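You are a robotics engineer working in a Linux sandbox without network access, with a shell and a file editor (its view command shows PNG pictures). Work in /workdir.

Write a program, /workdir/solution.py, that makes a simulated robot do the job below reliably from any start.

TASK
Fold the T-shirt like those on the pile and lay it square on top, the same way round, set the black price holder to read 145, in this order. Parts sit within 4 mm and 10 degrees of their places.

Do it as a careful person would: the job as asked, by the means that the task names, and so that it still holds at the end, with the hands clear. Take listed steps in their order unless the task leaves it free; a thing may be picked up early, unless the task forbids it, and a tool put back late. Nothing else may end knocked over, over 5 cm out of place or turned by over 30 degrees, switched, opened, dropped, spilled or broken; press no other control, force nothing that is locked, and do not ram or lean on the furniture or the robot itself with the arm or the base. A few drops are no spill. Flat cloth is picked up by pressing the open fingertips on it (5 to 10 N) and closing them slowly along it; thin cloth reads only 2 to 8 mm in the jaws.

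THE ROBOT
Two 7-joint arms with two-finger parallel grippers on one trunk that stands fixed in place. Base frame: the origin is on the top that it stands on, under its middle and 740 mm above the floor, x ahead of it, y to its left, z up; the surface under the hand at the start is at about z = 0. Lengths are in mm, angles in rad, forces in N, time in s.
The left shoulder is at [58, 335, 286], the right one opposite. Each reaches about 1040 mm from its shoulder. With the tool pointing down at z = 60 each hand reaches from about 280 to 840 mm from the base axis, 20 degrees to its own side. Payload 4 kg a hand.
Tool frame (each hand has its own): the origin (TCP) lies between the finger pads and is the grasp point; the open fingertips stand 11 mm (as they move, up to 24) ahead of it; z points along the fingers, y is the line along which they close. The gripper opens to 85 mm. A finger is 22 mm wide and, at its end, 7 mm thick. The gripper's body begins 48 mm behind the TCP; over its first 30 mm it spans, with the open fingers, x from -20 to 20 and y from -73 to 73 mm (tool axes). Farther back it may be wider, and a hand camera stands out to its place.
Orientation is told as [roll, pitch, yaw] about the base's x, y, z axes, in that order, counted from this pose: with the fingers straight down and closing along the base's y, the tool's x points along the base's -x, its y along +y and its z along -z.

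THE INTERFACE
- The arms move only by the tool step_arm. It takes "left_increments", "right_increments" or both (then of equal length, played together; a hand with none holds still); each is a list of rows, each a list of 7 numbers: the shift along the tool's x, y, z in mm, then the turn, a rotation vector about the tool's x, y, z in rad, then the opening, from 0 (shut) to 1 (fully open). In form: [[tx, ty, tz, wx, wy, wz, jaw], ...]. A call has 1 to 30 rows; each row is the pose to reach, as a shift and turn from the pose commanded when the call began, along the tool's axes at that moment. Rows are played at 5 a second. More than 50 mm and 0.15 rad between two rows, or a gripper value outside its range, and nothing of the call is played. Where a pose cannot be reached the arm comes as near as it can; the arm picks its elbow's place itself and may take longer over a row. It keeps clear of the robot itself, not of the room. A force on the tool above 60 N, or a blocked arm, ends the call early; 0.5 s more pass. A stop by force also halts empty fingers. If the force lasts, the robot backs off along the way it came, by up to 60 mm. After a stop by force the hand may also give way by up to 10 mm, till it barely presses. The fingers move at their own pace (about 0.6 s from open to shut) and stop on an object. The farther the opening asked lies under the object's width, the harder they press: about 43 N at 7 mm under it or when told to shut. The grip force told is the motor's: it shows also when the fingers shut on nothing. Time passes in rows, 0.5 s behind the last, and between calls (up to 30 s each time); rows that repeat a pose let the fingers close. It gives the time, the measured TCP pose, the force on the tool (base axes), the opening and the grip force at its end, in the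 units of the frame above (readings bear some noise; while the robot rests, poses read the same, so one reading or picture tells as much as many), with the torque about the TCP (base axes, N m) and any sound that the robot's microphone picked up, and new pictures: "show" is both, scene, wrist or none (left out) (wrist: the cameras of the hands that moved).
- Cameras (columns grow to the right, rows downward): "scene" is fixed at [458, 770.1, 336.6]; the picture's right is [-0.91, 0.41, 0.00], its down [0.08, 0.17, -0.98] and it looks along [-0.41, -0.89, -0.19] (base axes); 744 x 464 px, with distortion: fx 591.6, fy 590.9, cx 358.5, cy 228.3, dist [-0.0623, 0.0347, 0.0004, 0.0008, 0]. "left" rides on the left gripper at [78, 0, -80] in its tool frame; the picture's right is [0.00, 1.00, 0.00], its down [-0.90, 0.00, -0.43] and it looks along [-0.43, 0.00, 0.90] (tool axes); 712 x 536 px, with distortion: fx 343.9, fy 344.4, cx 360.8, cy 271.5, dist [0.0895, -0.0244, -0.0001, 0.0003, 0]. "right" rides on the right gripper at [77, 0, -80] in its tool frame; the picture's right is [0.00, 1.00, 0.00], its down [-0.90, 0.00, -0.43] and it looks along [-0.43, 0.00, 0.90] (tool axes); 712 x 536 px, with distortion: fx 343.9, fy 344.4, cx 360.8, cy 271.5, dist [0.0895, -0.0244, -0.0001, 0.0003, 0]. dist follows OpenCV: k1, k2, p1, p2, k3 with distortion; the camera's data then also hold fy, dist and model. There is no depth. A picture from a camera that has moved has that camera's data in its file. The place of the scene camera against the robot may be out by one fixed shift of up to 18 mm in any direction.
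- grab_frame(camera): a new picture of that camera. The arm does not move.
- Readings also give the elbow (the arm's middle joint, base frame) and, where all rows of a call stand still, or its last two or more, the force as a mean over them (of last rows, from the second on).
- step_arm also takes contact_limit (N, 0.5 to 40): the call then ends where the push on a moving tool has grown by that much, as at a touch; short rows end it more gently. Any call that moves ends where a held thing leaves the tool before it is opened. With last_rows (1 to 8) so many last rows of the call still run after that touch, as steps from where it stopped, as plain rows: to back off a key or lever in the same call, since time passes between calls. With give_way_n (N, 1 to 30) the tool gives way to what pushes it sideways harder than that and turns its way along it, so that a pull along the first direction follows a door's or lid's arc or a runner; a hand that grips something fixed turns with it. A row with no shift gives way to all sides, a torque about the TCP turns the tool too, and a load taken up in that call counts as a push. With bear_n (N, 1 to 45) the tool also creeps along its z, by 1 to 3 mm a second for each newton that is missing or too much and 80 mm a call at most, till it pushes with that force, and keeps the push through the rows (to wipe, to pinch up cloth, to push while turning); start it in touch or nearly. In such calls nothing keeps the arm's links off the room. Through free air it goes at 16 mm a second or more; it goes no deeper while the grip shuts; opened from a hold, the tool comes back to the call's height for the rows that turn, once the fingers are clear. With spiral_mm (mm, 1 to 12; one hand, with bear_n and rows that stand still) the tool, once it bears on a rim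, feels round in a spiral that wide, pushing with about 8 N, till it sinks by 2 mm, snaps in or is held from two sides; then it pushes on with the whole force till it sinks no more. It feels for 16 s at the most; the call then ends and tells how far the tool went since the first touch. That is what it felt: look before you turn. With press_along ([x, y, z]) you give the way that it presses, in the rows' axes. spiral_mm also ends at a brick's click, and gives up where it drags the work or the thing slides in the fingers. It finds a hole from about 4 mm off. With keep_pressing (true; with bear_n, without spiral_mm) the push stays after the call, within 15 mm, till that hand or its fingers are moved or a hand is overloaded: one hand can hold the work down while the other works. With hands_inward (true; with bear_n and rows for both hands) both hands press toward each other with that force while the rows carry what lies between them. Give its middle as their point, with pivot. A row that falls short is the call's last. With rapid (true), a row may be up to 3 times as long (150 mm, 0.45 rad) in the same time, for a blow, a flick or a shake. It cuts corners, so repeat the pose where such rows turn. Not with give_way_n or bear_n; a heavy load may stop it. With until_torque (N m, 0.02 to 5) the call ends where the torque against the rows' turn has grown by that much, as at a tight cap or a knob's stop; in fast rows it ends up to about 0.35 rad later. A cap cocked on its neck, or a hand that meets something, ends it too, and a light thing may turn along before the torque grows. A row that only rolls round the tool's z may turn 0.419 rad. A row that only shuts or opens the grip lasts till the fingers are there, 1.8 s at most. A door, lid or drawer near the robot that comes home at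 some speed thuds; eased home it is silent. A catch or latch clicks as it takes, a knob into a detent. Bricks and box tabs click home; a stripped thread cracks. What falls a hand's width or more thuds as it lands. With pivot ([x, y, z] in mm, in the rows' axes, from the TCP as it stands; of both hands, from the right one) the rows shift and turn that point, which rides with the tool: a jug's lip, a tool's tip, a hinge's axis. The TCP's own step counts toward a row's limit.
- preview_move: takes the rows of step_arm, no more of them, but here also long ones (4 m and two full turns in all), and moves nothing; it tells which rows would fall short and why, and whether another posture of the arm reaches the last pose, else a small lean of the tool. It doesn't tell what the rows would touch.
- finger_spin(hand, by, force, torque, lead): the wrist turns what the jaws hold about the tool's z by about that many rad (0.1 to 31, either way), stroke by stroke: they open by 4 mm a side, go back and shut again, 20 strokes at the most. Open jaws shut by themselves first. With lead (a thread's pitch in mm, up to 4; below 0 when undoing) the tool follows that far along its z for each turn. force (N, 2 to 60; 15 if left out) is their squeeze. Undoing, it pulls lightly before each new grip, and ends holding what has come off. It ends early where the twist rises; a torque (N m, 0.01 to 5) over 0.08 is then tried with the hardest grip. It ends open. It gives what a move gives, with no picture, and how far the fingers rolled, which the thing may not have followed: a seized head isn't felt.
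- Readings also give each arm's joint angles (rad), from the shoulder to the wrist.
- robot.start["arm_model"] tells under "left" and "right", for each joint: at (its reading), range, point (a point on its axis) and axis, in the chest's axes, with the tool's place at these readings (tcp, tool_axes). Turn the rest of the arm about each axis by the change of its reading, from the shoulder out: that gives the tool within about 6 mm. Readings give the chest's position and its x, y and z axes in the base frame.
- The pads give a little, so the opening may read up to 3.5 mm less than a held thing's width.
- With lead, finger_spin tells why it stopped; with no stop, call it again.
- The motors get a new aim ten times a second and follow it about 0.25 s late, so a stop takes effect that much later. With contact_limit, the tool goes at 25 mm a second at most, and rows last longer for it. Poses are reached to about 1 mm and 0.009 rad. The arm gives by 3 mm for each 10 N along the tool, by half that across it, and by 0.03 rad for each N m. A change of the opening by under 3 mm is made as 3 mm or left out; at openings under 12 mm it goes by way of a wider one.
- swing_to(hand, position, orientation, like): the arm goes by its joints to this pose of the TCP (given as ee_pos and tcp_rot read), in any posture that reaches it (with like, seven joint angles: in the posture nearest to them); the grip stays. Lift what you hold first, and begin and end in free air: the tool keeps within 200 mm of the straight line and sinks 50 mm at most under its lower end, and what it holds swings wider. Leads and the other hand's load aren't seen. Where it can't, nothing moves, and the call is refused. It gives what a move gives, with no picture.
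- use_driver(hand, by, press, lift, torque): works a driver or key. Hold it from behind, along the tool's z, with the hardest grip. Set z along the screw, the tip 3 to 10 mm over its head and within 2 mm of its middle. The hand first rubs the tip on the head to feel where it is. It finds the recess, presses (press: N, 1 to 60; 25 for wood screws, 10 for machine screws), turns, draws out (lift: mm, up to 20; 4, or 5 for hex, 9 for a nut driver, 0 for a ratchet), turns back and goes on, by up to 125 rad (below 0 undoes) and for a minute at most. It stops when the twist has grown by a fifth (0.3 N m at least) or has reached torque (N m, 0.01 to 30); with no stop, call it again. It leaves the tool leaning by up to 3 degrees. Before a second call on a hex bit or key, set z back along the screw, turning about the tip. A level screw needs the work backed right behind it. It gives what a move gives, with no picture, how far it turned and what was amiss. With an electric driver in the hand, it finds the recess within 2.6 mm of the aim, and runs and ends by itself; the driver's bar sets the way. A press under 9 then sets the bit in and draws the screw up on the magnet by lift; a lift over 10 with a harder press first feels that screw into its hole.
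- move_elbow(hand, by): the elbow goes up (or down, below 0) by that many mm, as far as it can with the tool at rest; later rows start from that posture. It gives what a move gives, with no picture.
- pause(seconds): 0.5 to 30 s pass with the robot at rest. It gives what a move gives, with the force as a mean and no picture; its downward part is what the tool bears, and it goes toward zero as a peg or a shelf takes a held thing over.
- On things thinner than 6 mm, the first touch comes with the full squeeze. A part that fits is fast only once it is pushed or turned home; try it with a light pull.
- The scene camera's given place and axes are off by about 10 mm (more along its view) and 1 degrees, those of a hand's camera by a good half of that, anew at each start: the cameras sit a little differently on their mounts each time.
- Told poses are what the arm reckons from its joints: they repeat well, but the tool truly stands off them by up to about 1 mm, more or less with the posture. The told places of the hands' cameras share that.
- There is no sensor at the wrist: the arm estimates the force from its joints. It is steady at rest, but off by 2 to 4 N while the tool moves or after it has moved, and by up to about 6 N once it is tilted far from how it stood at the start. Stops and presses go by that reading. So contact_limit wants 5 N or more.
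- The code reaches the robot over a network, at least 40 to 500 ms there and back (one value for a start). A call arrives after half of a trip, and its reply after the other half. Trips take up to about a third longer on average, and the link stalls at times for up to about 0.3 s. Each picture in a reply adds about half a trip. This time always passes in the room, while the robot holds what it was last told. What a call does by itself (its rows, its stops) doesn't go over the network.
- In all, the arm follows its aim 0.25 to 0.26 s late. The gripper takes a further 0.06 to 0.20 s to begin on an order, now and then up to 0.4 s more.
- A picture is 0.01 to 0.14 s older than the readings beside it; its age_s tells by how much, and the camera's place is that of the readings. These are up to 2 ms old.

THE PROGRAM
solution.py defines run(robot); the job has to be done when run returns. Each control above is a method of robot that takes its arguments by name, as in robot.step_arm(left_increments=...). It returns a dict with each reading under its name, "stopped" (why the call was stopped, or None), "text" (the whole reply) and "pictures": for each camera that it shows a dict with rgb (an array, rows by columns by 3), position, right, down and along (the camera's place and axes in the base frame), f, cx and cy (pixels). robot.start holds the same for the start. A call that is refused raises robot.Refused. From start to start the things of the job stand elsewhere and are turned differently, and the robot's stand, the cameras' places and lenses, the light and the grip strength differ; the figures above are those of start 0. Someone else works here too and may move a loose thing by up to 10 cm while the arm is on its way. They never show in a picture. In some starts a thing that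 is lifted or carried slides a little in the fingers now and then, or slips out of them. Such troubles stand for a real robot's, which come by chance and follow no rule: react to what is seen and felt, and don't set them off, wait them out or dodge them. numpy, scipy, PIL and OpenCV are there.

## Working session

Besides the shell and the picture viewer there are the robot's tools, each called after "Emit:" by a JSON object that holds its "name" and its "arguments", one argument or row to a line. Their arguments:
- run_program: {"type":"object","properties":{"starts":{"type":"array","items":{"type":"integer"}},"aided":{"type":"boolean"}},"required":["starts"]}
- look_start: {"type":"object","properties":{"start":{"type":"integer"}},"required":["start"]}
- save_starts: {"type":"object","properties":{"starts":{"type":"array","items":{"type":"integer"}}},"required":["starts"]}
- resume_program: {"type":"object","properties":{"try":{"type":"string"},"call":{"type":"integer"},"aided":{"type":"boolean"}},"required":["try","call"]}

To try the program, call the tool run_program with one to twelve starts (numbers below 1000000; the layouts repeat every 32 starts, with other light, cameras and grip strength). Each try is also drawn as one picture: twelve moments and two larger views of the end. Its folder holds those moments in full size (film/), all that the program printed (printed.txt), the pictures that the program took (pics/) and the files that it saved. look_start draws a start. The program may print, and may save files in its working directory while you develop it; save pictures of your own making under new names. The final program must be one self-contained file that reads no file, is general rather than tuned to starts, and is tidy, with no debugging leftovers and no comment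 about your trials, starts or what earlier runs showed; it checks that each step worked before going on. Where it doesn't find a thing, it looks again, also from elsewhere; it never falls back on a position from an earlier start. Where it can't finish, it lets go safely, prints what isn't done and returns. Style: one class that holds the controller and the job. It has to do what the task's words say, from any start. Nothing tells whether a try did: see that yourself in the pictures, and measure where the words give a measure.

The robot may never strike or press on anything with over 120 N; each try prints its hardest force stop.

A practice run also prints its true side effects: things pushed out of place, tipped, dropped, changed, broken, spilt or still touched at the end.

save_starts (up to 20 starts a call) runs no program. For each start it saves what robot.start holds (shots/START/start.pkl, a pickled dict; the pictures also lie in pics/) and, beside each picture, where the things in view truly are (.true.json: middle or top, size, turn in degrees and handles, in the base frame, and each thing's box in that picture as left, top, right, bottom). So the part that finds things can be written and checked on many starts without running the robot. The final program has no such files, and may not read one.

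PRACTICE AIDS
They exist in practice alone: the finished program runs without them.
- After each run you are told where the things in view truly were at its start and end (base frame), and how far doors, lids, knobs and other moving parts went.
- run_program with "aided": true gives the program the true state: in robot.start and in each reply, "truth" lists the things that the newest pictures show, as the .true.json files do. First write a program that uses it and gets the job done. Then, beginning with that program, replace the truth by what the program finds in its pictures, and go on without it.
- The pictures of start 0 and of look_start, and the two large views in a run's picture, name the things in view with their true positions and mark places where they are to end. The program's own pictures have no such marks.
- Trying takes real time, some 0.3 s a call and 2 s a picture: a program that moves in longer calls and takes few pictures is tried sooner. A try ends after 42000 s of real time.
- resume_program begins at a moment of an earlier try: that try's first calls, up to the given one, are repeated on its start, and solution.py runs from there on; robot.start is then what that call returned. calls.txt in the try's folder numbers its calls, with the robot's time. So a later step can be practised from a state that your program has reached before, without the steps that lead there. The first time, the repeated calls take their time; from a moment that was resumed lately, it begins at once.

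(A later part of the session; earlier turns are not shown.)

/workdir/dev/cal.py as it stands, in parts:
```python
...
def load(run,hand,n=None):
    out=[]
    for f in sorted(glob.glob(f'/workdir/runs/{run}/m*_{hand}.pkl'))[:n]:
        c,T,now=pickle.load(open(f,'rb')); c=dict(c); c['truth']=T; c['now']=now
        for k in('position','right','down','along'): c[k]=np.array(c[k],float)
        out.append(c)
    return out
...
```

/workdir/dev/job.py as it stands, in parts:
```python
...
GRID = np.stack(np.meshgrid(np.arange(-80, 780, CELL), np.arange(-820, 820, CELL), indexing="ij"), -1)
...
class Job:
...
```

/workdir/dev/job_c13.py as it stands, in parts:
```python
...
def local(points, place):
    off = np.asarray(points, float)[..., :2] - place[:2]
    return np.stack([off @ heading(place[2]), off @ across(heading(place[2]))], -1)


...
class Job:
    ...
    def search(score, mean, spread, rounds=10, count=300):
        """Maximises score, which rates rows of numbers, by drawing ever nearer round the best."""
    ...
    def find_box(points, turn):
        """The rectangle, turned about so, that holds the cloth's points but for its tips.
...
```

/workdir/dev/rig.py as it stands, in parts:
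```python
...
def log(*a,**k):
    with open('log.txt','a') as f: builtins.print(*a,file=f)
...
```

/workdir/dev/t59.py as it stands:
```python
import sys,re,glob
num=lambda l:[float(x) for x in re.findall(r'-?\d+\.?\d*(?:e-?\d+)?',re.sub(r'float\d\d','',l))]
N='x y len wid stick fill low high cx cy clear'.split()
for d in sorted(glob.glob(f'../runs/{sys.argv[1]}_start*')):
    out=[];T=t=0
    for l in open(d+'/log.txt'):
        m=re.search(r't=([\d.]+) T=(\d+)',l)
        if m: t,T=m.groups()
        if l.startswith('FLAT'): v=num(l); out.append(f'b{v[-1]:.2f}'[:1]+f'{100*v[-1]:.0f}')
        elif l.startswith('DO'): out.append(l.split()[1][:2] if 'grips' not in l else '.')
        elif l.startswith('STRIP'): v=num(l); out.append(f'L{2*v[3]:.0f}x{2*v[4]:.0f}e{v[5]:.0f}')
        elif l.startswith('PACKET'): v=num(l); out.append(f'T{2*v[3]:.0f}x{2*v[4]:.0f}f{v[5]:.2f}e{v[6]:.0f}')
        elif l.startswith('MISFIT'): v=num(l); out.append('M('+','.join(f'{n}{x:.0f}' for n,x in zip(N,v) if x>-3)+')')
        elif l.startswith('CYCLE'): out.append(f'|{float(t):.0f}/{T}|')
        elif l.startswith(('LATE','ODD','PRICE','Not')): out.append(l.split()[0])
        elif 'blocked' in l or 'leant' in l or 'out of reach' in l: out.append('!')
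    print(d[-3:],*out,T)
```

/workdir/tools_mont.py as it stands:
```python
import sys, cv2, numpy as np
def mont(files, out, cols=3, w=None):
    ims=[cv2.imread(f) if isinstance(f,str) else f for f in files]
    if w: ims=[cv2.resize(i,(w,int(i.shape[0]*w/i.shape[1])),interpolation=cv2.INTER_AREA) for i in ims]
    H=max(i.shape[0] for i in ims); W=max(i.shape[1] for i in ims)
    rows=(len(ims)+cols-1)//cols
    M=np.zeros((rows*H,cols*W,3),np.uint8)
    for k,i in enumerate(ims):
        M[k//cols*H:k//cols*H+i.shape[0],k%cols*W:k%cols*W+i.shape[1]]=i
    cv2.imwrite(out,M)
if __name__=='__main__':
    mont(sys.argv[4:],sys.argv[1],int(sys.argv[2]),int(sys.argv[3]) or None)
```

```bash
cd /workdir/dev; python3 t59.py 055; cat exp.py; cat rig.py
```

```text
384 ODD ODD ODD ap ap b86 sh b93 he qu ODD b99 . ODD ! . L415x172e14 . T226x177f0.98e13 |479/7440| ODD ODD ODD ODD ODD ODD M(stick-2,cy5) ODD ODD ODD ODD ODD ODD ODD ODD ODD ODD ap b76 he ODD ! ODD ODD ODD ODD ODD qu ODD sh b94 he b93 sh b102 . . L426x160e13 . T204x168f0.93e16 |1163/13676| ODD ODD ODD ODD ODD ODD M(x-0,fill-3,cy8) ODD ODD ODD ODD ODD ODD ODD ODD LATE 14205
387 ap b91 he ODD ODD b93 sh b100 . . ODD L420x167e9 . ODD T224x173f0.96e8 |408/6514| ODD ! ! ! M(high-2) ODD PRICE 7660
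389 ap b83 he ODD b88 sh b83 he b100 . . L421x167e11 . T230x170f0.96e11 |407/6572| ODD ODD ODD ODD ODD ODD ODD ODD ODD ODD ODD ODD ODD ODD ODD ODD ODD ODD M(high0) ap ODD b90 sh b80 he b99 . ODD ODD . ODD ODD ODD L418x166e10 . T223x174f0.94e7 |909/12083| ODD ODD ! ODD ! ODD ODD ODD ! ODD ODD ODD ! ODD ODD ODD LATE 12132
393 ODD ODD ODD ODD ap b92 he b83 sh b83 he b100 . . L419x166e15 . T230x169f0.97e11 |467/7527| M() ODD ODD PRICE 8484
396 ODD ODD ODD ODD ap b81 he sh ap ODD ODD ODD b85 he b91 sh b83 he b100 . . L419x171e7 . T214x222f0.83e25 |569/8758| LATE 8758
398 ap ap ODD b81 he b87 sh b83 he b100 . . L423x151e11 |473/7322| ODD ap ap ap b79 sh b87 he ODD ap ODD ap ap b90 he ODD b93 sh |1352/16929| LATE 16929
401 ap ap ODD b86 he qu b100 sh b78 he ODD ODD ODD b81 he b96 sh b86 he b102 . . L421x177e11 . ODD ODD ODD ODD ODD T217x179f0.95e9 |652/10051| ODD ODD M() ODD ODD PRICE 11040
403 ap b88 he b94 sh b82 he b100 . . L417x166e13 . T227x171f0.97e15 |420/7094| ODD M() ODD ODD ODD PRICE 8034
408 ap ODD b82 he ! ODD ap b87 sh ODD ODD b83 he ODD ODD b99 . . L419x175e11 . L339x177e19 |629/10613| LATE 10613
412 ODD ODD ODD ODD ap b77 he ! ODD ODD ODD ODD ODD qu ODD ODD ODD sh b86 he b92 sh b84 he ODD b102 . . L417x175e11 . T228x177f0.97e7 |554/8871| M() ODD ODD ODD ODD PRICE 9735
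414 ap ap b87 he qu b99 sh b87 he qu ODD b99 . ODD . L417x168e9 . T225x177f0.97e14 |557/8161| M(cy1) LATE 9357
415 ap ODD ap ap b93 he b100 he b99 sh b82 he b100 . ODD . L422x174e13 . T229x176f0.97e9 |718/11031| M() ODD PRICE 11836
from rig import *
class Late(Exception): pass
class Run(Dev):
    def survey(s,shift=0.):
        S=Dev.survey(s,shift)
        if not os.path.exists('survey.pkl'): pickle.dump((S,s.mount),open('survey.pkl','wb'))
        return S
    def lay_out(s):
        if time.time()-s.t0>8500: raise Late
        r=Dev.lay_out(s); log('LAID',bool(r),s.n,int(time.time()-s.t0)); return r
    def set_price(s):
        r=Dev.set_price(s); log('PRICE',r,s.n,int(time.time()-s.t0)); return r
def run(robot):
    b=Run(robot)
    try: b.run()
    except Late: log('LATE')
"""dev harness: logging, pickled pictures, resume support"""
import numpy as np, cv2, os, time, pickle, json, builtins, sys
import job
from job import *
np.set_printoptions(suppress=True,linewidth=200,precision=2)
def log(*a,**k):
    with open('log.txt','a') as f: builtins.print(*a,file=f)
job.print=log
def start_no():
    return int(os.getcwd().split('start')[-1].split('_')[0])
class Dev(Job):
    def __init__(s,robot):
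        resumed='arm_model' not in robot.start
        if resumed:
            st=pickle.load(open('/workdir/shots/1/start.pkl','rb'))
            robot.start['arm_model']=st['arm_model']; robot.start.setdefault('chest position',st['chest position'])
        s.n=0; s.quiet=False; s.t0=time.time()
        Job.__init__(s,robot)
        if resumed: s.jaw={h:(0. if s.now[h+'_grasp_force']>5 else min(1,s.now[h+'_finger_gap']/85)) for h in HANDS}
    def call(s,name,**kw):
        t=time.time(); r=Job.call(s,name,**kw); s.n+=1
        if r.get('truth'): s.truth=r['truth']
        for cam,c in (r.get('pictures') or {}).items():
            pickle.dump((c,r.get('truth'),{k:v for k,v in s.now.items() if k not in('pictures','truth','text')}),open(f'm{s.n:03d}_{cam}.pkl','wb'))
        if s.quiet: return r
        for h in HANDS:
            q=s.now[h+'_joint angles']
            if name!='grab_frame' and (abs(-SIDE[h]*(q[0]+q[2]*np.cos(q[1])+q[6]+q[4]*np.cos(q[5]))-s.pose(h)[3])>1.5 or q[5]<0 or abs(s.posture(h,s.pose(h))[5])>3.1): log('ODD',h,q,s.pose(h),s.now[h+'_elbow'])
        extra=[l for l in r['text'].split('\n') if not any(l.startswith(k) for k in('clock','left_','right_','chest','left joints','right joints'))]
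        hs=[h for h in HANDS if h+'_increments' in kw or kw.get('hand')==h]
        log(f"[{s.n}] {name[:4]} t={r.get('clock')} T={time.time()-s.t0:.0f}",*(f"{h[0]}{s.pose(h)[:3].round().astype(int).tolist()}{s.pose(h)[3:].round(2).tolist()} F{np.round(s.now[h+'_contact_force']).astype(int).tolist()} g{s.now[h+'_finger_gap']}".replace(' ','') for h in hs),r['stopped'] or '',' | '.join(extra)[:300] if name!='grab_frame' else kw['camera'])
        return r
def ortho(c,z=4,x0=50,x1=650,y0=-600,y1=250,s=1.):
    XX,YY=np.meshgrid(np.arange(x0,x1,s),np.arange(y0,y1,s),indexing='ij')
    uv=Job.project(c,np.stack([XX,YY,XX*0+z],-1)).astype(np.float32)
    return cv2.remap(c['rgb'],uv[...,0],uv[...,1],cv2.INTER_LINEAR)
def boxes_from(truth):
    B={}
    for i,t in enumerate(truth):
        if 'size' in t and t['name'] in('price holder','number tile','folded t-shirt','number board'):
            B[t['name']+str(i)]=(*t['centre'][:2],np.radians(t['yaw']),t['size'][0]/2,t['size'][1]/2,t['foot_top_z'][1] if t['name']!='number board' else 6)
    return B
def offline(s):
    from plotlay import things
    class R: pass
    r=R(); r.start=pickle.load(open(f'/workdir/shots/{s}/start.pkl','rb')); b=Job(r); b.boxes.update(boxes_from(things(s))); return b
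def show(pl):
    return f'cost {pl[0]:.1f} worst {pl[1]:.1f} '+' ; '.join(h[0]+' '+' '.join(str(w[h][3:].round(2).tolist()).replace(' ','') for w in pl[2]) for h in pl[2][0])
def look(b,name):
    b.travel({'right':np.array([330,-330,400,-1.57,0,0.15,1]),'left':np.array([400,100,360,-.5,0,0,1])})
    c=b.picture('right'); cv2.imwrite(name+'.png',ortho(c)[...,::-1]); own(b); return c
def own(b):
    for t in b.truth:
        if t['name']=='blue t-shirt': log('own',np.array(t['own_corners']).astype(int).tolist(),'neck',t['neck'],'open',t['lies_open'],'top',t['top_z'],'corners',np.array(t['corners']).astype(int).tolist()); return t
def fold(p,q,hgt,lead=.4,z0=0,z1=14):
    p,q=np.array(p,float),np.array(q,float); d=unit(q-p)
    return [aim(p,z0+75),aim(p,z0,free=(.05,.6,.05)),aim(p+(q-p)*.15,hgt*.7+z0),aim((p+q)/2,hgt+z0),aim(p+(q-p)*.85,hgt*.7+z1/2,lean=-d*lead*.7),aim(q,z1,lean=-d*lead),aim(q+d*20,z1+80,lean=-d*lead)]
def lookpile(b,name,c=(383,67)):
    b.travel({'left':np.array([c[0],c[1]-60,400,-1.57,0,0.15,1]),'right':np.array([400,-400,360,0,0,0,1])})
    c=b.picture('left'); cv2.imwrite(name+'.png',ortho(c,z=80,x0=150,x1=600,y0=-200,y1=330,s=.7)[...,::-1]); own(b); return c

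def setup(b,S=None):
    if S is None: S=b.survey()
    pickle.dump((S,b.mount),open('survey.pkl','wb')); return b.map_table(S)
def resume_setup(b,run):
    S,b.mount=pickle.load(open(f'/workdir/runs/{run}_start{start_no()}/survey.pkl','rb')); return setup(b,S)
def snap(b,name,mv,grips=()):
    m,v=mv; im=np.nan_to_num(np.nanmean(v,0)).astype(np.uint8)[...,::-1].copy(); P=lambda p:(int((p[1]+820)/2),int((p[0]+80)/2))
    cv2.drawContours(im,cv2.findContours(m.astype(np.uint8),0,1)[0],-1,(255,255,255),1)
    for p,n in grips: cv2.line(im,P(p-17*n),P(p+17*n),(0,0,255),2)
    t=[t for t in getattr(b,'truth',[]) if t['name']=='blue t-shirt']
    for k,c in enumerate(t[0]['own_corners'] if t else []): cv2.circle(im,P(c),3,[(0,255,255),(0,160,255),(255,0,255),(255,160,255)][k],-1)
    cv2.putText(im,f'{start_no()} {name}',(130,62),0,.45,(255,255,255))
    b.snaps=getattr(b,'snaps',0)+1
    cv2.imwrite(f's{b.snaps:02d}.png',im[50:370,125:445]); pickle.dump((m,v.astype(np.float16)[:,40:400,100:480],t,name),open(f's{b.snaps:02d}.pkl','wb'))

import warnings; warnings.simplefilter('ignore')
CUR={}
def _note(kind,a=None,c=None):
    b=CUR.get('b')
    if kind in('pick','carry'):
        if a[1]>8 or kind=='pick': log(kind,show(a)[:260])
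    elif kind in('look','trail'): snap(b,kind,a,c or ())
    elif kind=='after':
        b.cycle=getattr(b,'cycle',0)+1; pickle.dump((a,b.pile,getattr(b,'truth',None)),open(f'after{b.cycle}.pkl','wb')); log('AFTER',b.n,int(time.time()-b.t0))
        if getattr(b,'truth',None): verdict(b)
    elif kind=='cycle': log('CYCLE',a,b.n,int(time.time()-b.t0))
    elif kind in('apex','hem','quarter','grips','shoulders'):
        log('DO',kind); f=f's{b.snaps:02d}.png'; im=cv2.imread(f); P=lambda p:(int((p[1]+820)/2)-125,int((p[0]+80)/2)-50)
        for p,n in c: cv2.line(im,P(p-17*n),P(p+17*n),(0,0,255),2)
        cv2.putText(im,kind,(100,12),0,.45,(255,255,0)); cv2.imwrite(f,im)
    elif kind in('strip','packet'):
        log(kind.upper(),a); f=f's{b.snaps:02d}.png'; im=cv2.imread(f); q=placed(ring(*a[1],0)[:,0,:2],c); cv2.polylines(im,[np.c_[(q[:,1]+820)/2-125,(q[:,0]+80)/2-50].astype(np.int32)],True,(0,255,0)); cv2.imwrite(f,im)
    elif kind=='tile':
        tcp,T=b.tool(a); L=[t for t in b.now.get('truth') or getattr(b,'truth',[]) if t['name']=='number tile']
        if L: t=min(L,key=lambda t:np.linalg.norm(t['centre']-tcp)); log('INHAND',((t['centre']-tcp)@T).round(1),t['yaw'],t['tilt'],b.now[a+'_finger_gap'])
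    elif kind=='fallen':
        T=[t for t in getattr(b,'truth',[]) if t['name']=='number tile']; b.fal=getattr(b,'fal',0)+1
        pickle.dump((a,c,T),open(f'fallen{b.fal}.pkl','wb')); t=min(T,key=lambda t:np.linalg.norm(t['centre'][:2]-a[1][:2]),default=None)
        log('FALLEN',a[0],a[1],round(a[2],2),t and (t['centre'],t['yaw'],t['tilt']))
    elif kind=='scene':
        if getattr(b,'film',0): b.call('grab_frame',camera='scene')
    elif kind=='hemfit':
        log('FIT',a)
        if b is not None and getattr(b,'snaps',0):
            f=f's{b.snaps:02d}.png'; im=cv2.imread(f); q=placed(SHIRT,c); cv2.polylines(im,[np.c_[(q[:,1]+820)/2-125,(q[:,0]+80)/2-50].astype(np.int32)],True,(0,255,0)); cv2.imwrite(f,im)
    else: log(kind.upper(),a)
job.note=_note
_init=Dev.__init__
def _i(s,robot): _init(s,robot); CUR['b']=s
Dev.__init__=_i

def verdict(b):
    t=[t for t in b.truth if t['name']=='blue t-shirt'][0]; P=max((t for t in b.truth if t['name']=='folded t-shirt'),key=lambda t:t['centre'][2])
    a=np.radians(P['yaw']+90); a=b.pile[2]+wrap(2*(a-b.pile[2]))/2; pl=np.r_[P['centre'][:2],a]
    log('VERDICT corners',local(np.array(t['corners']),pl).round().tolist(),'own',local(np.array(t['own_corners']),pl).round().tolist(),'neck',local(np.array(t['neck']),pl).round().tolist(),t['neck'][2],'top',t['top_z'],'pile',P['centre'],P['yaw'])
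def pilepics(b):
    b.grip(HANDS,1.0); b.stand_by('right'); out=[]
    for yaw,lean in((b.pile[2]+np.pi/2,0),(b.pile[2]+np.pi,-.6),(b.pile[2]-np.pi/2,-.6)):
        out+=b.view('left',np.r_[b.pile[:2],85],yaw,300,lean)
    verdict(b); return out
def run_no(): return int(os.getcwd().split('/')[-1][:3])
```

```bash
cd /workdir; cat snaps.py; cat aft.py; cat pl.sh; ls runs/055_start408 | head -30; ls runs/055_start408 | wc -l
```

```text
import sys,glob,cv2,numpy as np
from tools_mont import mont
run=sys.argv[1]; cols=int(sys.argv[2]); w=int(sys.argv[3]); sel=sys.argv[4:]
D=sorted(glob.glob(f'/workdir/runs/{run}_start*'),key=lambda d:int(d.split('start')[-1])); ims=[]
for d in D:
    if sel and not sel[0].startswith('-') and d.split('start')[-1] not in sel: continue
    F=sorted(glob.glob(d+'/s[0-9]*.png'))
    if sel and sel[0].startswith('-'): n=-int(sel[0]); F=F[-n:]; ims+=[cv2.imread(f) for f in F]+[np.zeros((320,320,3),np.uint8)]*(n-len(F))
    else: ims+=[cv2.imread(f) for f in F]
mont(ims,'/workdir/view/a.jpg',cols,w)
import sys,glob,pickle,cv2,numpy as np
sys.path.insert(0,'/workdir/dev')
from tools_mont import mont
from job import *
def orth(S,pile,z=95,s=1.):
    g=np.stack(np.meshgrid(np.arange(160,-160,-s),np.arange(160,-160,-s),indexing='ij'),-1)
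    P=raised(placed(g,pile),z); out=[]
    for c in S:
        uv=Job.project(c,P).astype(np.float32); out.append(cv2.remap(c['rgb'],uv[...,0],uv[...,1],1)[...,::-1].copy())
    return out
if __name__=='__main__':
    ims=[]; views=[int(v) for v in sys.argv[4].split(',')]
    for f in sorted(glob.glob(f'/workdir/runs/{sys.argv[1]}*/after*.pkl'),key=lambda f:(int(f.split('start')[1].split('/')[0]),f)):
        S,pile,T=pickle.load(open(f,'rb')); O=orth(S,pile,85)
        for v in views:
            im=O[min(v,len(O)-1)]; cv2.rectangle(im,(160-94,160-114),(160+94,160+114),(0,255,0)); cv2.putText(im,f.split('start')[1][:-4].replace('after',''),(2,14),0,.5,(255,255,255)); ims.append(im)
    mont(ims,'/workdir/view/b.jpg',int(sys.argv[2]),int(sys.argv[3]))
#!/bin/bash
# pl.sh RUN START N: price lines of a log, short
grep -h "^DROPPED\|^FALLEN\|^EDGE\|^SET \|^PRICE\|^SEATED\|left the tool\|Not done\|^TILES\|force on the tool .* above\|60 N$4" /workdir/runs/$1_start$2/log.txt | sed 's/np.float32//g;s/np.float64//g;s/array//g;s/  */ /g;s/[][(),]//g' | sed -E 's/([0-9]\.[0-9]{2})[0-9]+/\1/g' | cut -c1-125 | sed -n "${3:-1,22}p"
calls.txt
film
film.png
log.txt
m002_left.pkl
m003_right.pkl
m005_left.pkl
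m006_right.pkl
m008_left.pkl
m009_right.pkl
m011_left.pkl
m012_right.pkl
m014_left.pkl
m015_right.pkl
m017_left.pkl
m018_right.pkl
m027_left.pkl
m029_left.pkl
m039_right.pkl
m041_right.pkl
m053_left.pkl
m054_right.pkl
m070_left.pkl
m071_right.pkl
m087_left.pkl
m088_right.pkl
m097_left.pkl
m099_left.pkl
m109_right.pkl
m111_right.pkl
78
```

```bash
cd /workdir/runs; for d in 055_*; do echo $d $(stat -c %y $d/m002_left.pkl | cut -c12-19) $(stat -c %y $d/log.txt | cut -c12-19) $(grep -o "t=[0-9.]* T=[0-9]*" $d/log.txt | tail -1); done; nproc; uptime
```

```text
055_start384 01:40:05 t=1282.7 T=14205
055_start387 23:51:00 t=811.7 T=7660
055_start389 21:43:27 01:05:35 t=960.8 T=12132
055_start393 00:04:14 t=848.3 T=8484
055_start396 21:42:55 00:08:51 t=568.6 T=8758
055_start398 21:42:58 02:25:00 t=1351.5 T=16929
055_start401 21:42:55 00:46:50 t=1060.1 T=11040
055_start403 21:42:56 23:56:45 t=799.4 T=8034
055_start408 21:42:54 00:39:45 t=629.1 T=10613
055_start412 00:25:38 t=915.3 T=9735
055_start414 21:43:30 00:19:22 t=677.8 T=9357
055_start415 21:43:19 01:00:30 t=1131.2 T=11836
2
 02:45:46 up  5:35,  0 users,  load average: 0.09, 0.48, 0.35stat: cannot statx '055_start384/m002_left.pkl': No such file or directory
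stat: cannot statx '055_start387/m002_left.pkl': No such file or directory
stat: cannot statx '055_start393/m002_left.pkl': No such file or directory
stat: cannot statx '055_start412/m002_left.pkl': No such file or directory
```

```bash
cd /workdir/runs; for s in 415 401 403 414 412; do echo == $s; grep -h "^FLAT\|^DO \|^FIT" 055_start$s/log.txt | sed 's/np.float32//g;s/np.float64//g;s/array//g;s/  */ /g;s/[][(),]//g' | sed -E 's/([0-9]\.[0-9]{2})[0-9]+/\1/g' | cut -c1-110; done
```

```text
== 415
FIT 0.38 120 0.19
FIT 0.77 57 0.47
DO apex
FIT 0.79 108 0.60
DO apex
FIT 0.88 81 0.90
FIT 0.75 134 0.55
DO apex
FIT 0.99 35 1.03
FLAT  264.6  -405.4  1.29 1.49 0.56 0.77 0.76 0.82 1.  0.93
DO hem
FIT 1.0 20 0.99
FLAT  157.78 -231.05 0.02 2.88 0.05 0.  0.71 0.61 0.99 1. 
DO hem
FIT 1.0 28 0.98
FLAT  156.46 -218.35 0.  2.20 0.  0.01 0.61 0.78 1.  0.99
DO shoulders
FIT 1.0 27 0.90
FLAT  179.06 -198.13 -0.15 2.67 0.55 0.1  0.66 0.85 0.78 0.82
DO hem
FIT 1.0 26 1.07
FLAT  167.12 -216.97 -0.03 2.04 0.55 0.38 0.75 0.87 1.  1. 
DO grips
DO grips
DO grips
== 401
FIT 0.42 113 0.22
FIT 0.71 111 0.55
DO apex
FIT 0.9 68 0.93
DO apex
FIT 1.0 27 0.76
FLAT  500.6  -252.78 3.02 2.83 0.52 0.  0.  0.16 0.  0.86
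DO hem
DO quarter
FIT 1.0 39 1.10
FLAT  162.28 -230.59 -0.07 2.29 0.73 0.32 0.58 0.81 1.  1. 
DO shoulders
FIT 0.91 52 0.80
FLAT 324.53 -20.28 -1.48 2.74 0.  0.59 0.32 0.38 0.5  0.78
DO hem
FIT 0.96 53 0.85
FLAT 313.15 2.34 -1.58 2.91 0.88 0.23 0.2  0.11 0.18 0.81
DO hem
FIT 1.0 37 1.01
FLAT  165.39 -213.78 -0.  4.17 0.24 0.47 0.6  0.74 1.  0.96
DO shoulders
FIT 1.0 32 0.90
FLAT  180.55 -215.39 -0.06 7.82 0.52 0.02 0.62 0.8  0.51 0.86
DO hem
FIT 1.0 37 1.08
FLAT  161.76 -209.65 -0.04 1.74 0.79 0.45 0.71 0.83 1.  1.02
DO grips
DO grips
DO grips
== 403
FIT 0.43 102 0.21
FIT 0.71 115 0.59
DO apex
FIT 0.97 41 1.00
FLAT 263.81 -90.58 -1.29 1.29 0.88 0.55 0.93 0.67 1.  0.88
DO hem
FIT 0.98 48 1.01
FLAT  162.78 -292.93 0.04 3.04 0.  0.88 0.61 0.84 1.  0.94
DO shoulders
FIT 1.0 33 0.90
FLAT  182.67 -275.81 -0.06 2.41 0.59 0.13 0.7  0.81 0.76 0.82
DO hem
FIT 1.0 31 1.07
FLAT  161.68 -283.94 0.02 1.89 0.55 0.59 0.85 0.78 1.  1. 
DO grips
DO grips
DO grips
== 414
FIT 0.42 114 0.21
FIT 0.73 117 0.60
DO apex
FIT 0.86 86 0.90
DO apex
FIT 1.0 25 0.74
FLAT  504.61 -217.52 -2.99 2.90 0.08 0.36 0.14 0.  0.  0.87
DO hem
DO quarter
FIT 1.0 29 1.05
FLAT  163.09 -205.05 -0.07 2.55 0.55 0.45 0.69 0.8  1.  0.99
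DO shoulders
FIT 1.0 26 0.83
FLAT  511.45 -241.9  3.  2.47 0.6  0.13 0.  0.44 0.04 0.87
DO hem
DO quarter
FIT 1.0 34 1.01
FLAT  159.65 -218.98 0.01 1.51 0.36 0.28 0.58 0.78 1.  0.99
DO grips
DO grips
DO grips
== 412
FIT 0.37 126 0.19
FIT 0.79 48 0.49
DO apex
FIT 0.97 23 0.65
FLAT  103.22 -228.8  0.03 3.51 0.  0.  0.  0.03 0.02 0.77
DO hem
DO quarter
FIT 0.84 115 0.67
DO shoulders
FIT 0.95 55 0.89
FLAT  187.1  -150.85 -0.52 5.12 0.53 0.  0.54 0.21 1.  0.86
DO hem
FIT 1.0 32 0.96
FLAT  149.09 -222.98 0.14 2.38 0.  0.58 0.58 0.84 1.  0.92
DO shoulders
FIT 1.0 21 0.91
FLAT  180.36 -211.91 -0.07 2.40 0.49 0.43 0.68 0.86 0.69 0.84
DO hem
FIT 1.0 23 1.09
FLAT  163.76 -210.73 -0.03 1.61 0.7  0.84 0.59 0.86 1.  1.02
DO grips
DO grips
DO grips
```

```bash
cd /workdir/dev; cat > t61.py <<'E'
# neck offset by stage
import sys,glob,pickle,re,os
from rig import *
def P(d,k):
    m,v,t,name=pickle.load(open(f'{d}/s{k:02d}.pkl','rb')); return m,t
for d in sorted(sum([glob.glob(f'/workdir/runs/{r}_start*') for r in sys.argv[1:]],[])):
    out=[]
    for f in sorted(glob.glob(d+'/s[0-9]*.pkl')):
        m,v,t,name=pickle.load(open(f,'rb'))
        if not t or not m.any(): continue
        t=t[0]; pts=GRID[m]; area=len(pts)*4
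        pl,half,fill,ex=Job.find_box(pts,0.0)
        if fill>.85 and 65<half[1]<110 and (half[0]>180 or 95<half[0]<135):
            n=local(np.array(t['neck']),pl); oc=local(np.array(t['own_corners']),pl)
            out.append(f"{'L' if half[0]>180 else 'T'}{2*half[1]:.0f} n{n[1]:+.0f} a{np.degrees(pl[2]):+.0f}")
    V=[l for l in open(d+'/log.txt') if l.startswith('VERDICT')]
    print(d[-12:],' | '.join(out),' => ',[re.search(r'neck (\[.*?\])',l).group(1) for l in V])
E
python3 t61.py 048 051 053 054 055
```

```text
048_start192 L175 n-2 a+3 | T190 n-2 a+7  =>  ['[92.0, -2.0]']
048_start193 L173 n+5 a-4 | T183 n-8 a-6 | T180 n-5 a-8  =>  ['[112.0, 34.0]']
048_start195 L180 n-17 a+4 | T181 n-3 a-6 | T186 n-12 a+3  =>  ['[92.0, 2.0]']
048_start200 L143 n+22 a-5 | L142 n+22 a-5 | L174 n+12 a+0 | T185 n+7 a+0 | T189 n-2 a-7  =>  ['[96.0, 4.0]']
048_start203 L180 n+6 a+1 | T190 n-4 a-5 | T185 n+9 a+0  =>  ['[107.0, 13.0]']
048_start207 L181 n+18 a-1 | T182 n+22 a-1 | L156 n+2 a+3 | T168 n-6 a+1 | T172 n+19 a+11  =>  ['[94.0, -23.0]', '[100.0, -10.0]']
048_start210 L181 n-6 a+0 | T191 n-30 a+13 | L181 n+7 a-5 | T189 n+7 a-9  =>  ['[101.0, -6.0]', '[99.0, 1.0]']
048_start212 L167 n+12 a-5 | T170 n+6 a-10 | T172 n+14 a-6  =>  ['[101.0, -4.0]']
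048_start214 L181 n-7 a+0 | L204 n+22 a+0 | L174 n-13 a-2 | T177 n-19 a+0 | T175 n-21 a-5  =>  ['[98.0, 23.0]']
048_start217 L179 n+0 a+3 | L181 n+1 a+3 | L181 n+2 a+2 | L179 n+13 a-7 | T189 n+15 a-12  =>  ['[97.0, -5.0]']
048_start218 L187 n+1 a+0 | T192 n-18 a-1  =>  ['[90.0, 24.0]']
048_start221 L183 n+14 a+0 | T186 n+10 a-6  =>  ['[106.0, -12.0]']
051_start258   =>  []
051_start259   =>  []
051_start261   =>  []
051_start262   =>  []
051_start263   =>  []
051_start264   =>  []
051_start266   =>  []
051_start277   =>  []
053_start322 L163 n+10 a-2 | T176 n+13 a-6  =>  ['[98.0, -1.0]']
053_start324 L164 n-12 a+3 | T168 n-5 a+1 | T166 n-10 a+1 | T147 n-0 a+1 | L176 n-2 a+5 | T180 n+0 a+6  =>  ['[90.0, 11.0]', '[97.0, 5.0]']
053_start325 L157 n-30 a+1 | T168 n-28 a-1 | T173 n-39 a-4  =>  ['[102.0, 50.0]']
053_start326 L185 n-9 a+0 | T191 n+1 a-5 | T191 n+1 a-5 | L173 n-1 a-2 | T180 n-16 a-3 | T190 n-6 a-1  =>  ['[92.0, 15.0]']
053_start327 L170 n+9 a+1 | T177 n+12 a-3 | T183 n-2 a+1 | L176 n+5 a-2 | T178 n+7 a-5 | T183 n+8 a-5  =>  ['[109.0, 25.0]', '[105.0, 4.0]']
053_start330 L180 n-3 a+5 | T188 n-11 a+1 | T184 n+7 a+3  =>  ['[92.0, 0.0]']
053_start333 L162 n+10 a+0 | T174 n+3 a+0  =>  ['[100.0, 0.0]']
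053_start336 L163 n-12 a+3 | T168 n+2 a+0  =>  ['[106.0, 10.0]']
053_start339   =>  []
053_start341 L170 n-1 a-3 | T170 n-2 a-3 | L174 n-3 a-1 | T186 n-19 a+7  =>  ['[103.0, 18.0]', '[95.0, -18.0]']
053_start343 L166 n-18 a+0 | T168 n-29 a+0 | T169 n-25 a+2 | T143 n-9 a-15 | L165 n+2 a+1 | T169 n+10 a-2  =>  ['[104.0, 26.0]', '[106.0, -15.0]']
053_start347 L179 n-15 a+1 | T189 n-1 a+2 | L173 n+13 a-7 | T182 n+7 a-3 | T184 n+14 a-7 | L171 n-11 a+4 | T177 n-20 a+0 | T178 n-7 a+6  =>  ['[99.0, -10.0]', '[93.0, -22.0]', '[99.0, 33.0]']
054_start339   =>  []
054_start352   =>  []
054_start353   =>  []
054_start354   =>  []
054_start356   =>  []
054_start357   =>  []
054_start358   =>  []
054_start359   =>  []
054_start360   =>  []
054_start361   =>  []
054_start362   =>  []
054_start373   =>  []
055_start384 L172 n-10 a+2 | T177 n-17 a+0 | L160 n+1 a+0 | T168 n+24 a-2 | T168 n+19 a+0  =>  ['[100.0, -26.0]', '[109.0, 32.0]']
055_start387 L167 n-3 a+1 | T171 n+1 a-1 | T173 n-6 a+2  =>  ['[106.0, -1.0]']
055_start389 L167 n+6 a-1 | T170 n+6 a+0 | L166 n-1 a-4 | T174 n+7 a+0  =>  ['[103.0, -5.0]']
055_start393 L166 n-2 a+0 | T169 n-6 a+2  =>  ['[102.0, 11.0]']
055_start396 L170 n-2 a+0  =>  []
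055_start398 L151 n+1 a-1 | L151 n+1 a-1  =>  []
055_start401 L177 n-7 a+0 | T186 n-4 a+2 | T179 n-4 a+1  =>  ['[104.0, 20.0]']
055_start403 L166 n+2 a+0 | T176 n+10 a+2 | T171 n+3 a-6  =>  ['[103.0, 9.0]']
055_start408 L174 n-11 a+0  =>  []
055_start412 L174 n-6 a+0 | T185 n-7 a+2 | T177 n-6 a-3  =>  ['[106.0, 3.0]']
055_start414 L168 n-17 a+0 | T189 n-2 a+6 | T177 n-25 a-3  =>  ['[97.0, 30.0]']
055_start415 L174 n-9 a+0 | T185 n-0 a+0 | T176 n-7 a+1  =>  ['[109.0, 6.0]']
```

```bash
cd /workdir/runs; for d in 055_* 053_*; do grep -h "^VERDICT\|^MISFIT\|^WIDER\|^GAPS\|^ROLL\|^PACKET" $d/log.txt | sed 's/np.float32//g;s/np.float64//g;s/np.True_//;s/array//g;s/\.0\b//g;s/  */ /g;s/[(),]//g' | sed -E 's/([0-9]\.[0-9]{2})[0-9]+/\1/g;s/ own.*neck/ neck/;s/ pile .*//' | sed "s/^/${d: -3} /" | cut -c1-130; done | head -64
```

```text
384 ROLL [-50.9  -10.36] 0.01 -137.17
384 PACKET [ 519.85 -187.26 -0. ] [112.76 88.48] 0.97 13.26 
384 GAPS [5.6 5.9]
384 WIDER 1.70
384 VERDICT corners [[-104 88] [-106 -92] [98 -101] [94 86]] neck [100 -26] 74 top 115
384 MISFIT [-10.5 -11.5 -13.15 -21.23 -2.12 -4.62 -20. -4. -22. 5. -17.22]
384 ROLL [-38.13 13.81] -0.04 -109.80
384 PACKET [ 325.06 -214.11 -0.1 ] [102.25 84.19] 0.93 16.23 
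384 GAPS [5.9 7.7]
384 WIDER 6.01
384 VERDICT corners [[-108 69] [-82 -91] [131 -26] [93 106]] neck [109 32] 70 top 112
384 MISFIT [ -0.5 -11.5 -13.87 -12.77 -4.19 -2.72 -20. -10. -22. 8. -6.78]
387 ROLL [-46.87 -8.37] 0.02 -128.91
387 PACKET [ 335.  -183.07 0.04] [112.02 86.35] 0.95 8.15 
387 GAPS [4.5 6.1]
387 GAPS [6.1 6.1]
387 WIDER -4.64
387 VERDICT corners [[-98 90] [-115 -72] [96 -88] [94 95]] neck [106 -1] 70 top 120
387 MISFIT [-10.5 -18.5 -17.9 -15.69 -3.7 -5.07 -20. -2. -21. -19. -20.76]
389 ROLL [-51.98 9.92] -0.03 119.58
389 PACKET [ 326.01 -230.04 3.14] [114.93 85.16] 0.96 11.03 
389 GAPS [4.4 5.6]
389 GAPS [6.5 5.6]
389 WIDER 12.35
389 VERDICT corners [[-101 97] [-102 -87] [87 -92] [103 89]] neck [103 -5] 70 top 119
389 MISFIT [-18.5 -14.5 -13.15 -22.64 -7.18 -5.15 -14. 0. -20. -19. -16.28]
389 ROLL [-46.03 -2.12] -0.00 115.03
389 PACKET [ 323.  -224.  3.14] [111.7  87.24] 0.94 6.75 
389 GAPS [0 0]
389 GAPS [0 0]
393 ROLL [-51.08 6.83] -0.02 129.42
393 PACKET [ 326.9  -241.96 3.18] [114.79 84.72] 0.97 10.68 
393 GAPS [5.9 6.5]
393 WIDER -1.06
393 VERDICT corners [[87 92] [-110 87] [-107 -88] [96 -105]] neck [102 11] 70 top 115
393 MISFIT [-11.5 -10.5 -18.93 -20.44 -4.18 -4.47 -18. -8. -20. -9. -11.64]
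396 ROLL [-45.49 9.82] -0.02 134.13
396 PACKET [ 339.99 -279.35 3.4 ] [107.16 110.89] 0.82 25.20 
401 ROLL [-50.05 -7.99] 0.00 135.03
401 PACKET [ 331.52 -236.61 -3.13] [108.47 89.38] 0.95 8.80 
401 GAPS [6.8 4.8]
401 GAPS [6.8 6.4]
401 WIDER -3.07
401 VERDICT corners [[89 113] [-95 100] [-101 -82] [98 -91]] neck [104 20] 70 top 112
401 MISFIT [-11.5 -8.5 -15.49 -19.49 -5.7 -4.57 -14. -12. -16. -4. -14.28]
403 ROLL [-46.29 -2.14] -0.00 127.18
403 PACKET [ 325.45 -285.97 3.03] [113.4  85.32] 0.97 14.78 
403 GAPS [6.1 5.6]
403 WIDER 2.10
403 VERDICT corners [[82 101] [-119 75] [-97 -93] [110 -86]] neck [103 9] 70 top 115
403 MISFIT [-11.5 -13.5 -17.4 -16.98 -5.99 -4.24 -16. -4. -21. -9. -11.43]
412 ROLL [-48.01 -0.98] -0.00 135.15
412 PACKET [ 322.7  -218.06 3.07] [113.81 88.64] 0.97 7.04 
412 GAPS [7.3 5.5]
412 WIDER 1.83
412 VERDICT corners [[95 104] [-101 84] [-105 -100] [100 -96]] neck [106 3] 70 top 114
412 MISFIT [-11.5 -10.5 -19.53 -22.64 -5.18 -4.97 -14. -10. -12. -20. -17.06]
414 ROLL [-51.96 -16.01] 0.04 130.70
414 PACKET [ 324.44 -232.48 -3.21] [112.6  88.59] 0.96 13.78 
414 GAPS [5.3 6.4]
414 WIDER 1.33
414 VERDICT corners [[86 109] [-104 92] [-117 -83] [95 -89]] neck [97 30] 70 top 112
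414 MISFIT [-10.5 -7.5 -15.28 -20.51 -4.24 -4.01 -18. -6. -19. 1. -17.98]
415 ROLL [-51.78 -8.86] 0.02 133.04
```

```bash
cd /workdir; python3 - <<'E'
import glob,cv2,numpy as np
from tools_mont import mont
ims=[]
for s,sl in ((408,slice(-6,None)),(396,slice(-6,None)),(414,slice(-6,None)),(398,slice(6,12))):
    F=sorted(glob.glob(f'runs/055_start{s}/s[0-9]*.png'))[sl]; ims+=[cv2.imread(f) for f in F]
mont(ims,'/workdir/view/a.jpg',6,300)
E
```

```text
(no output)
```

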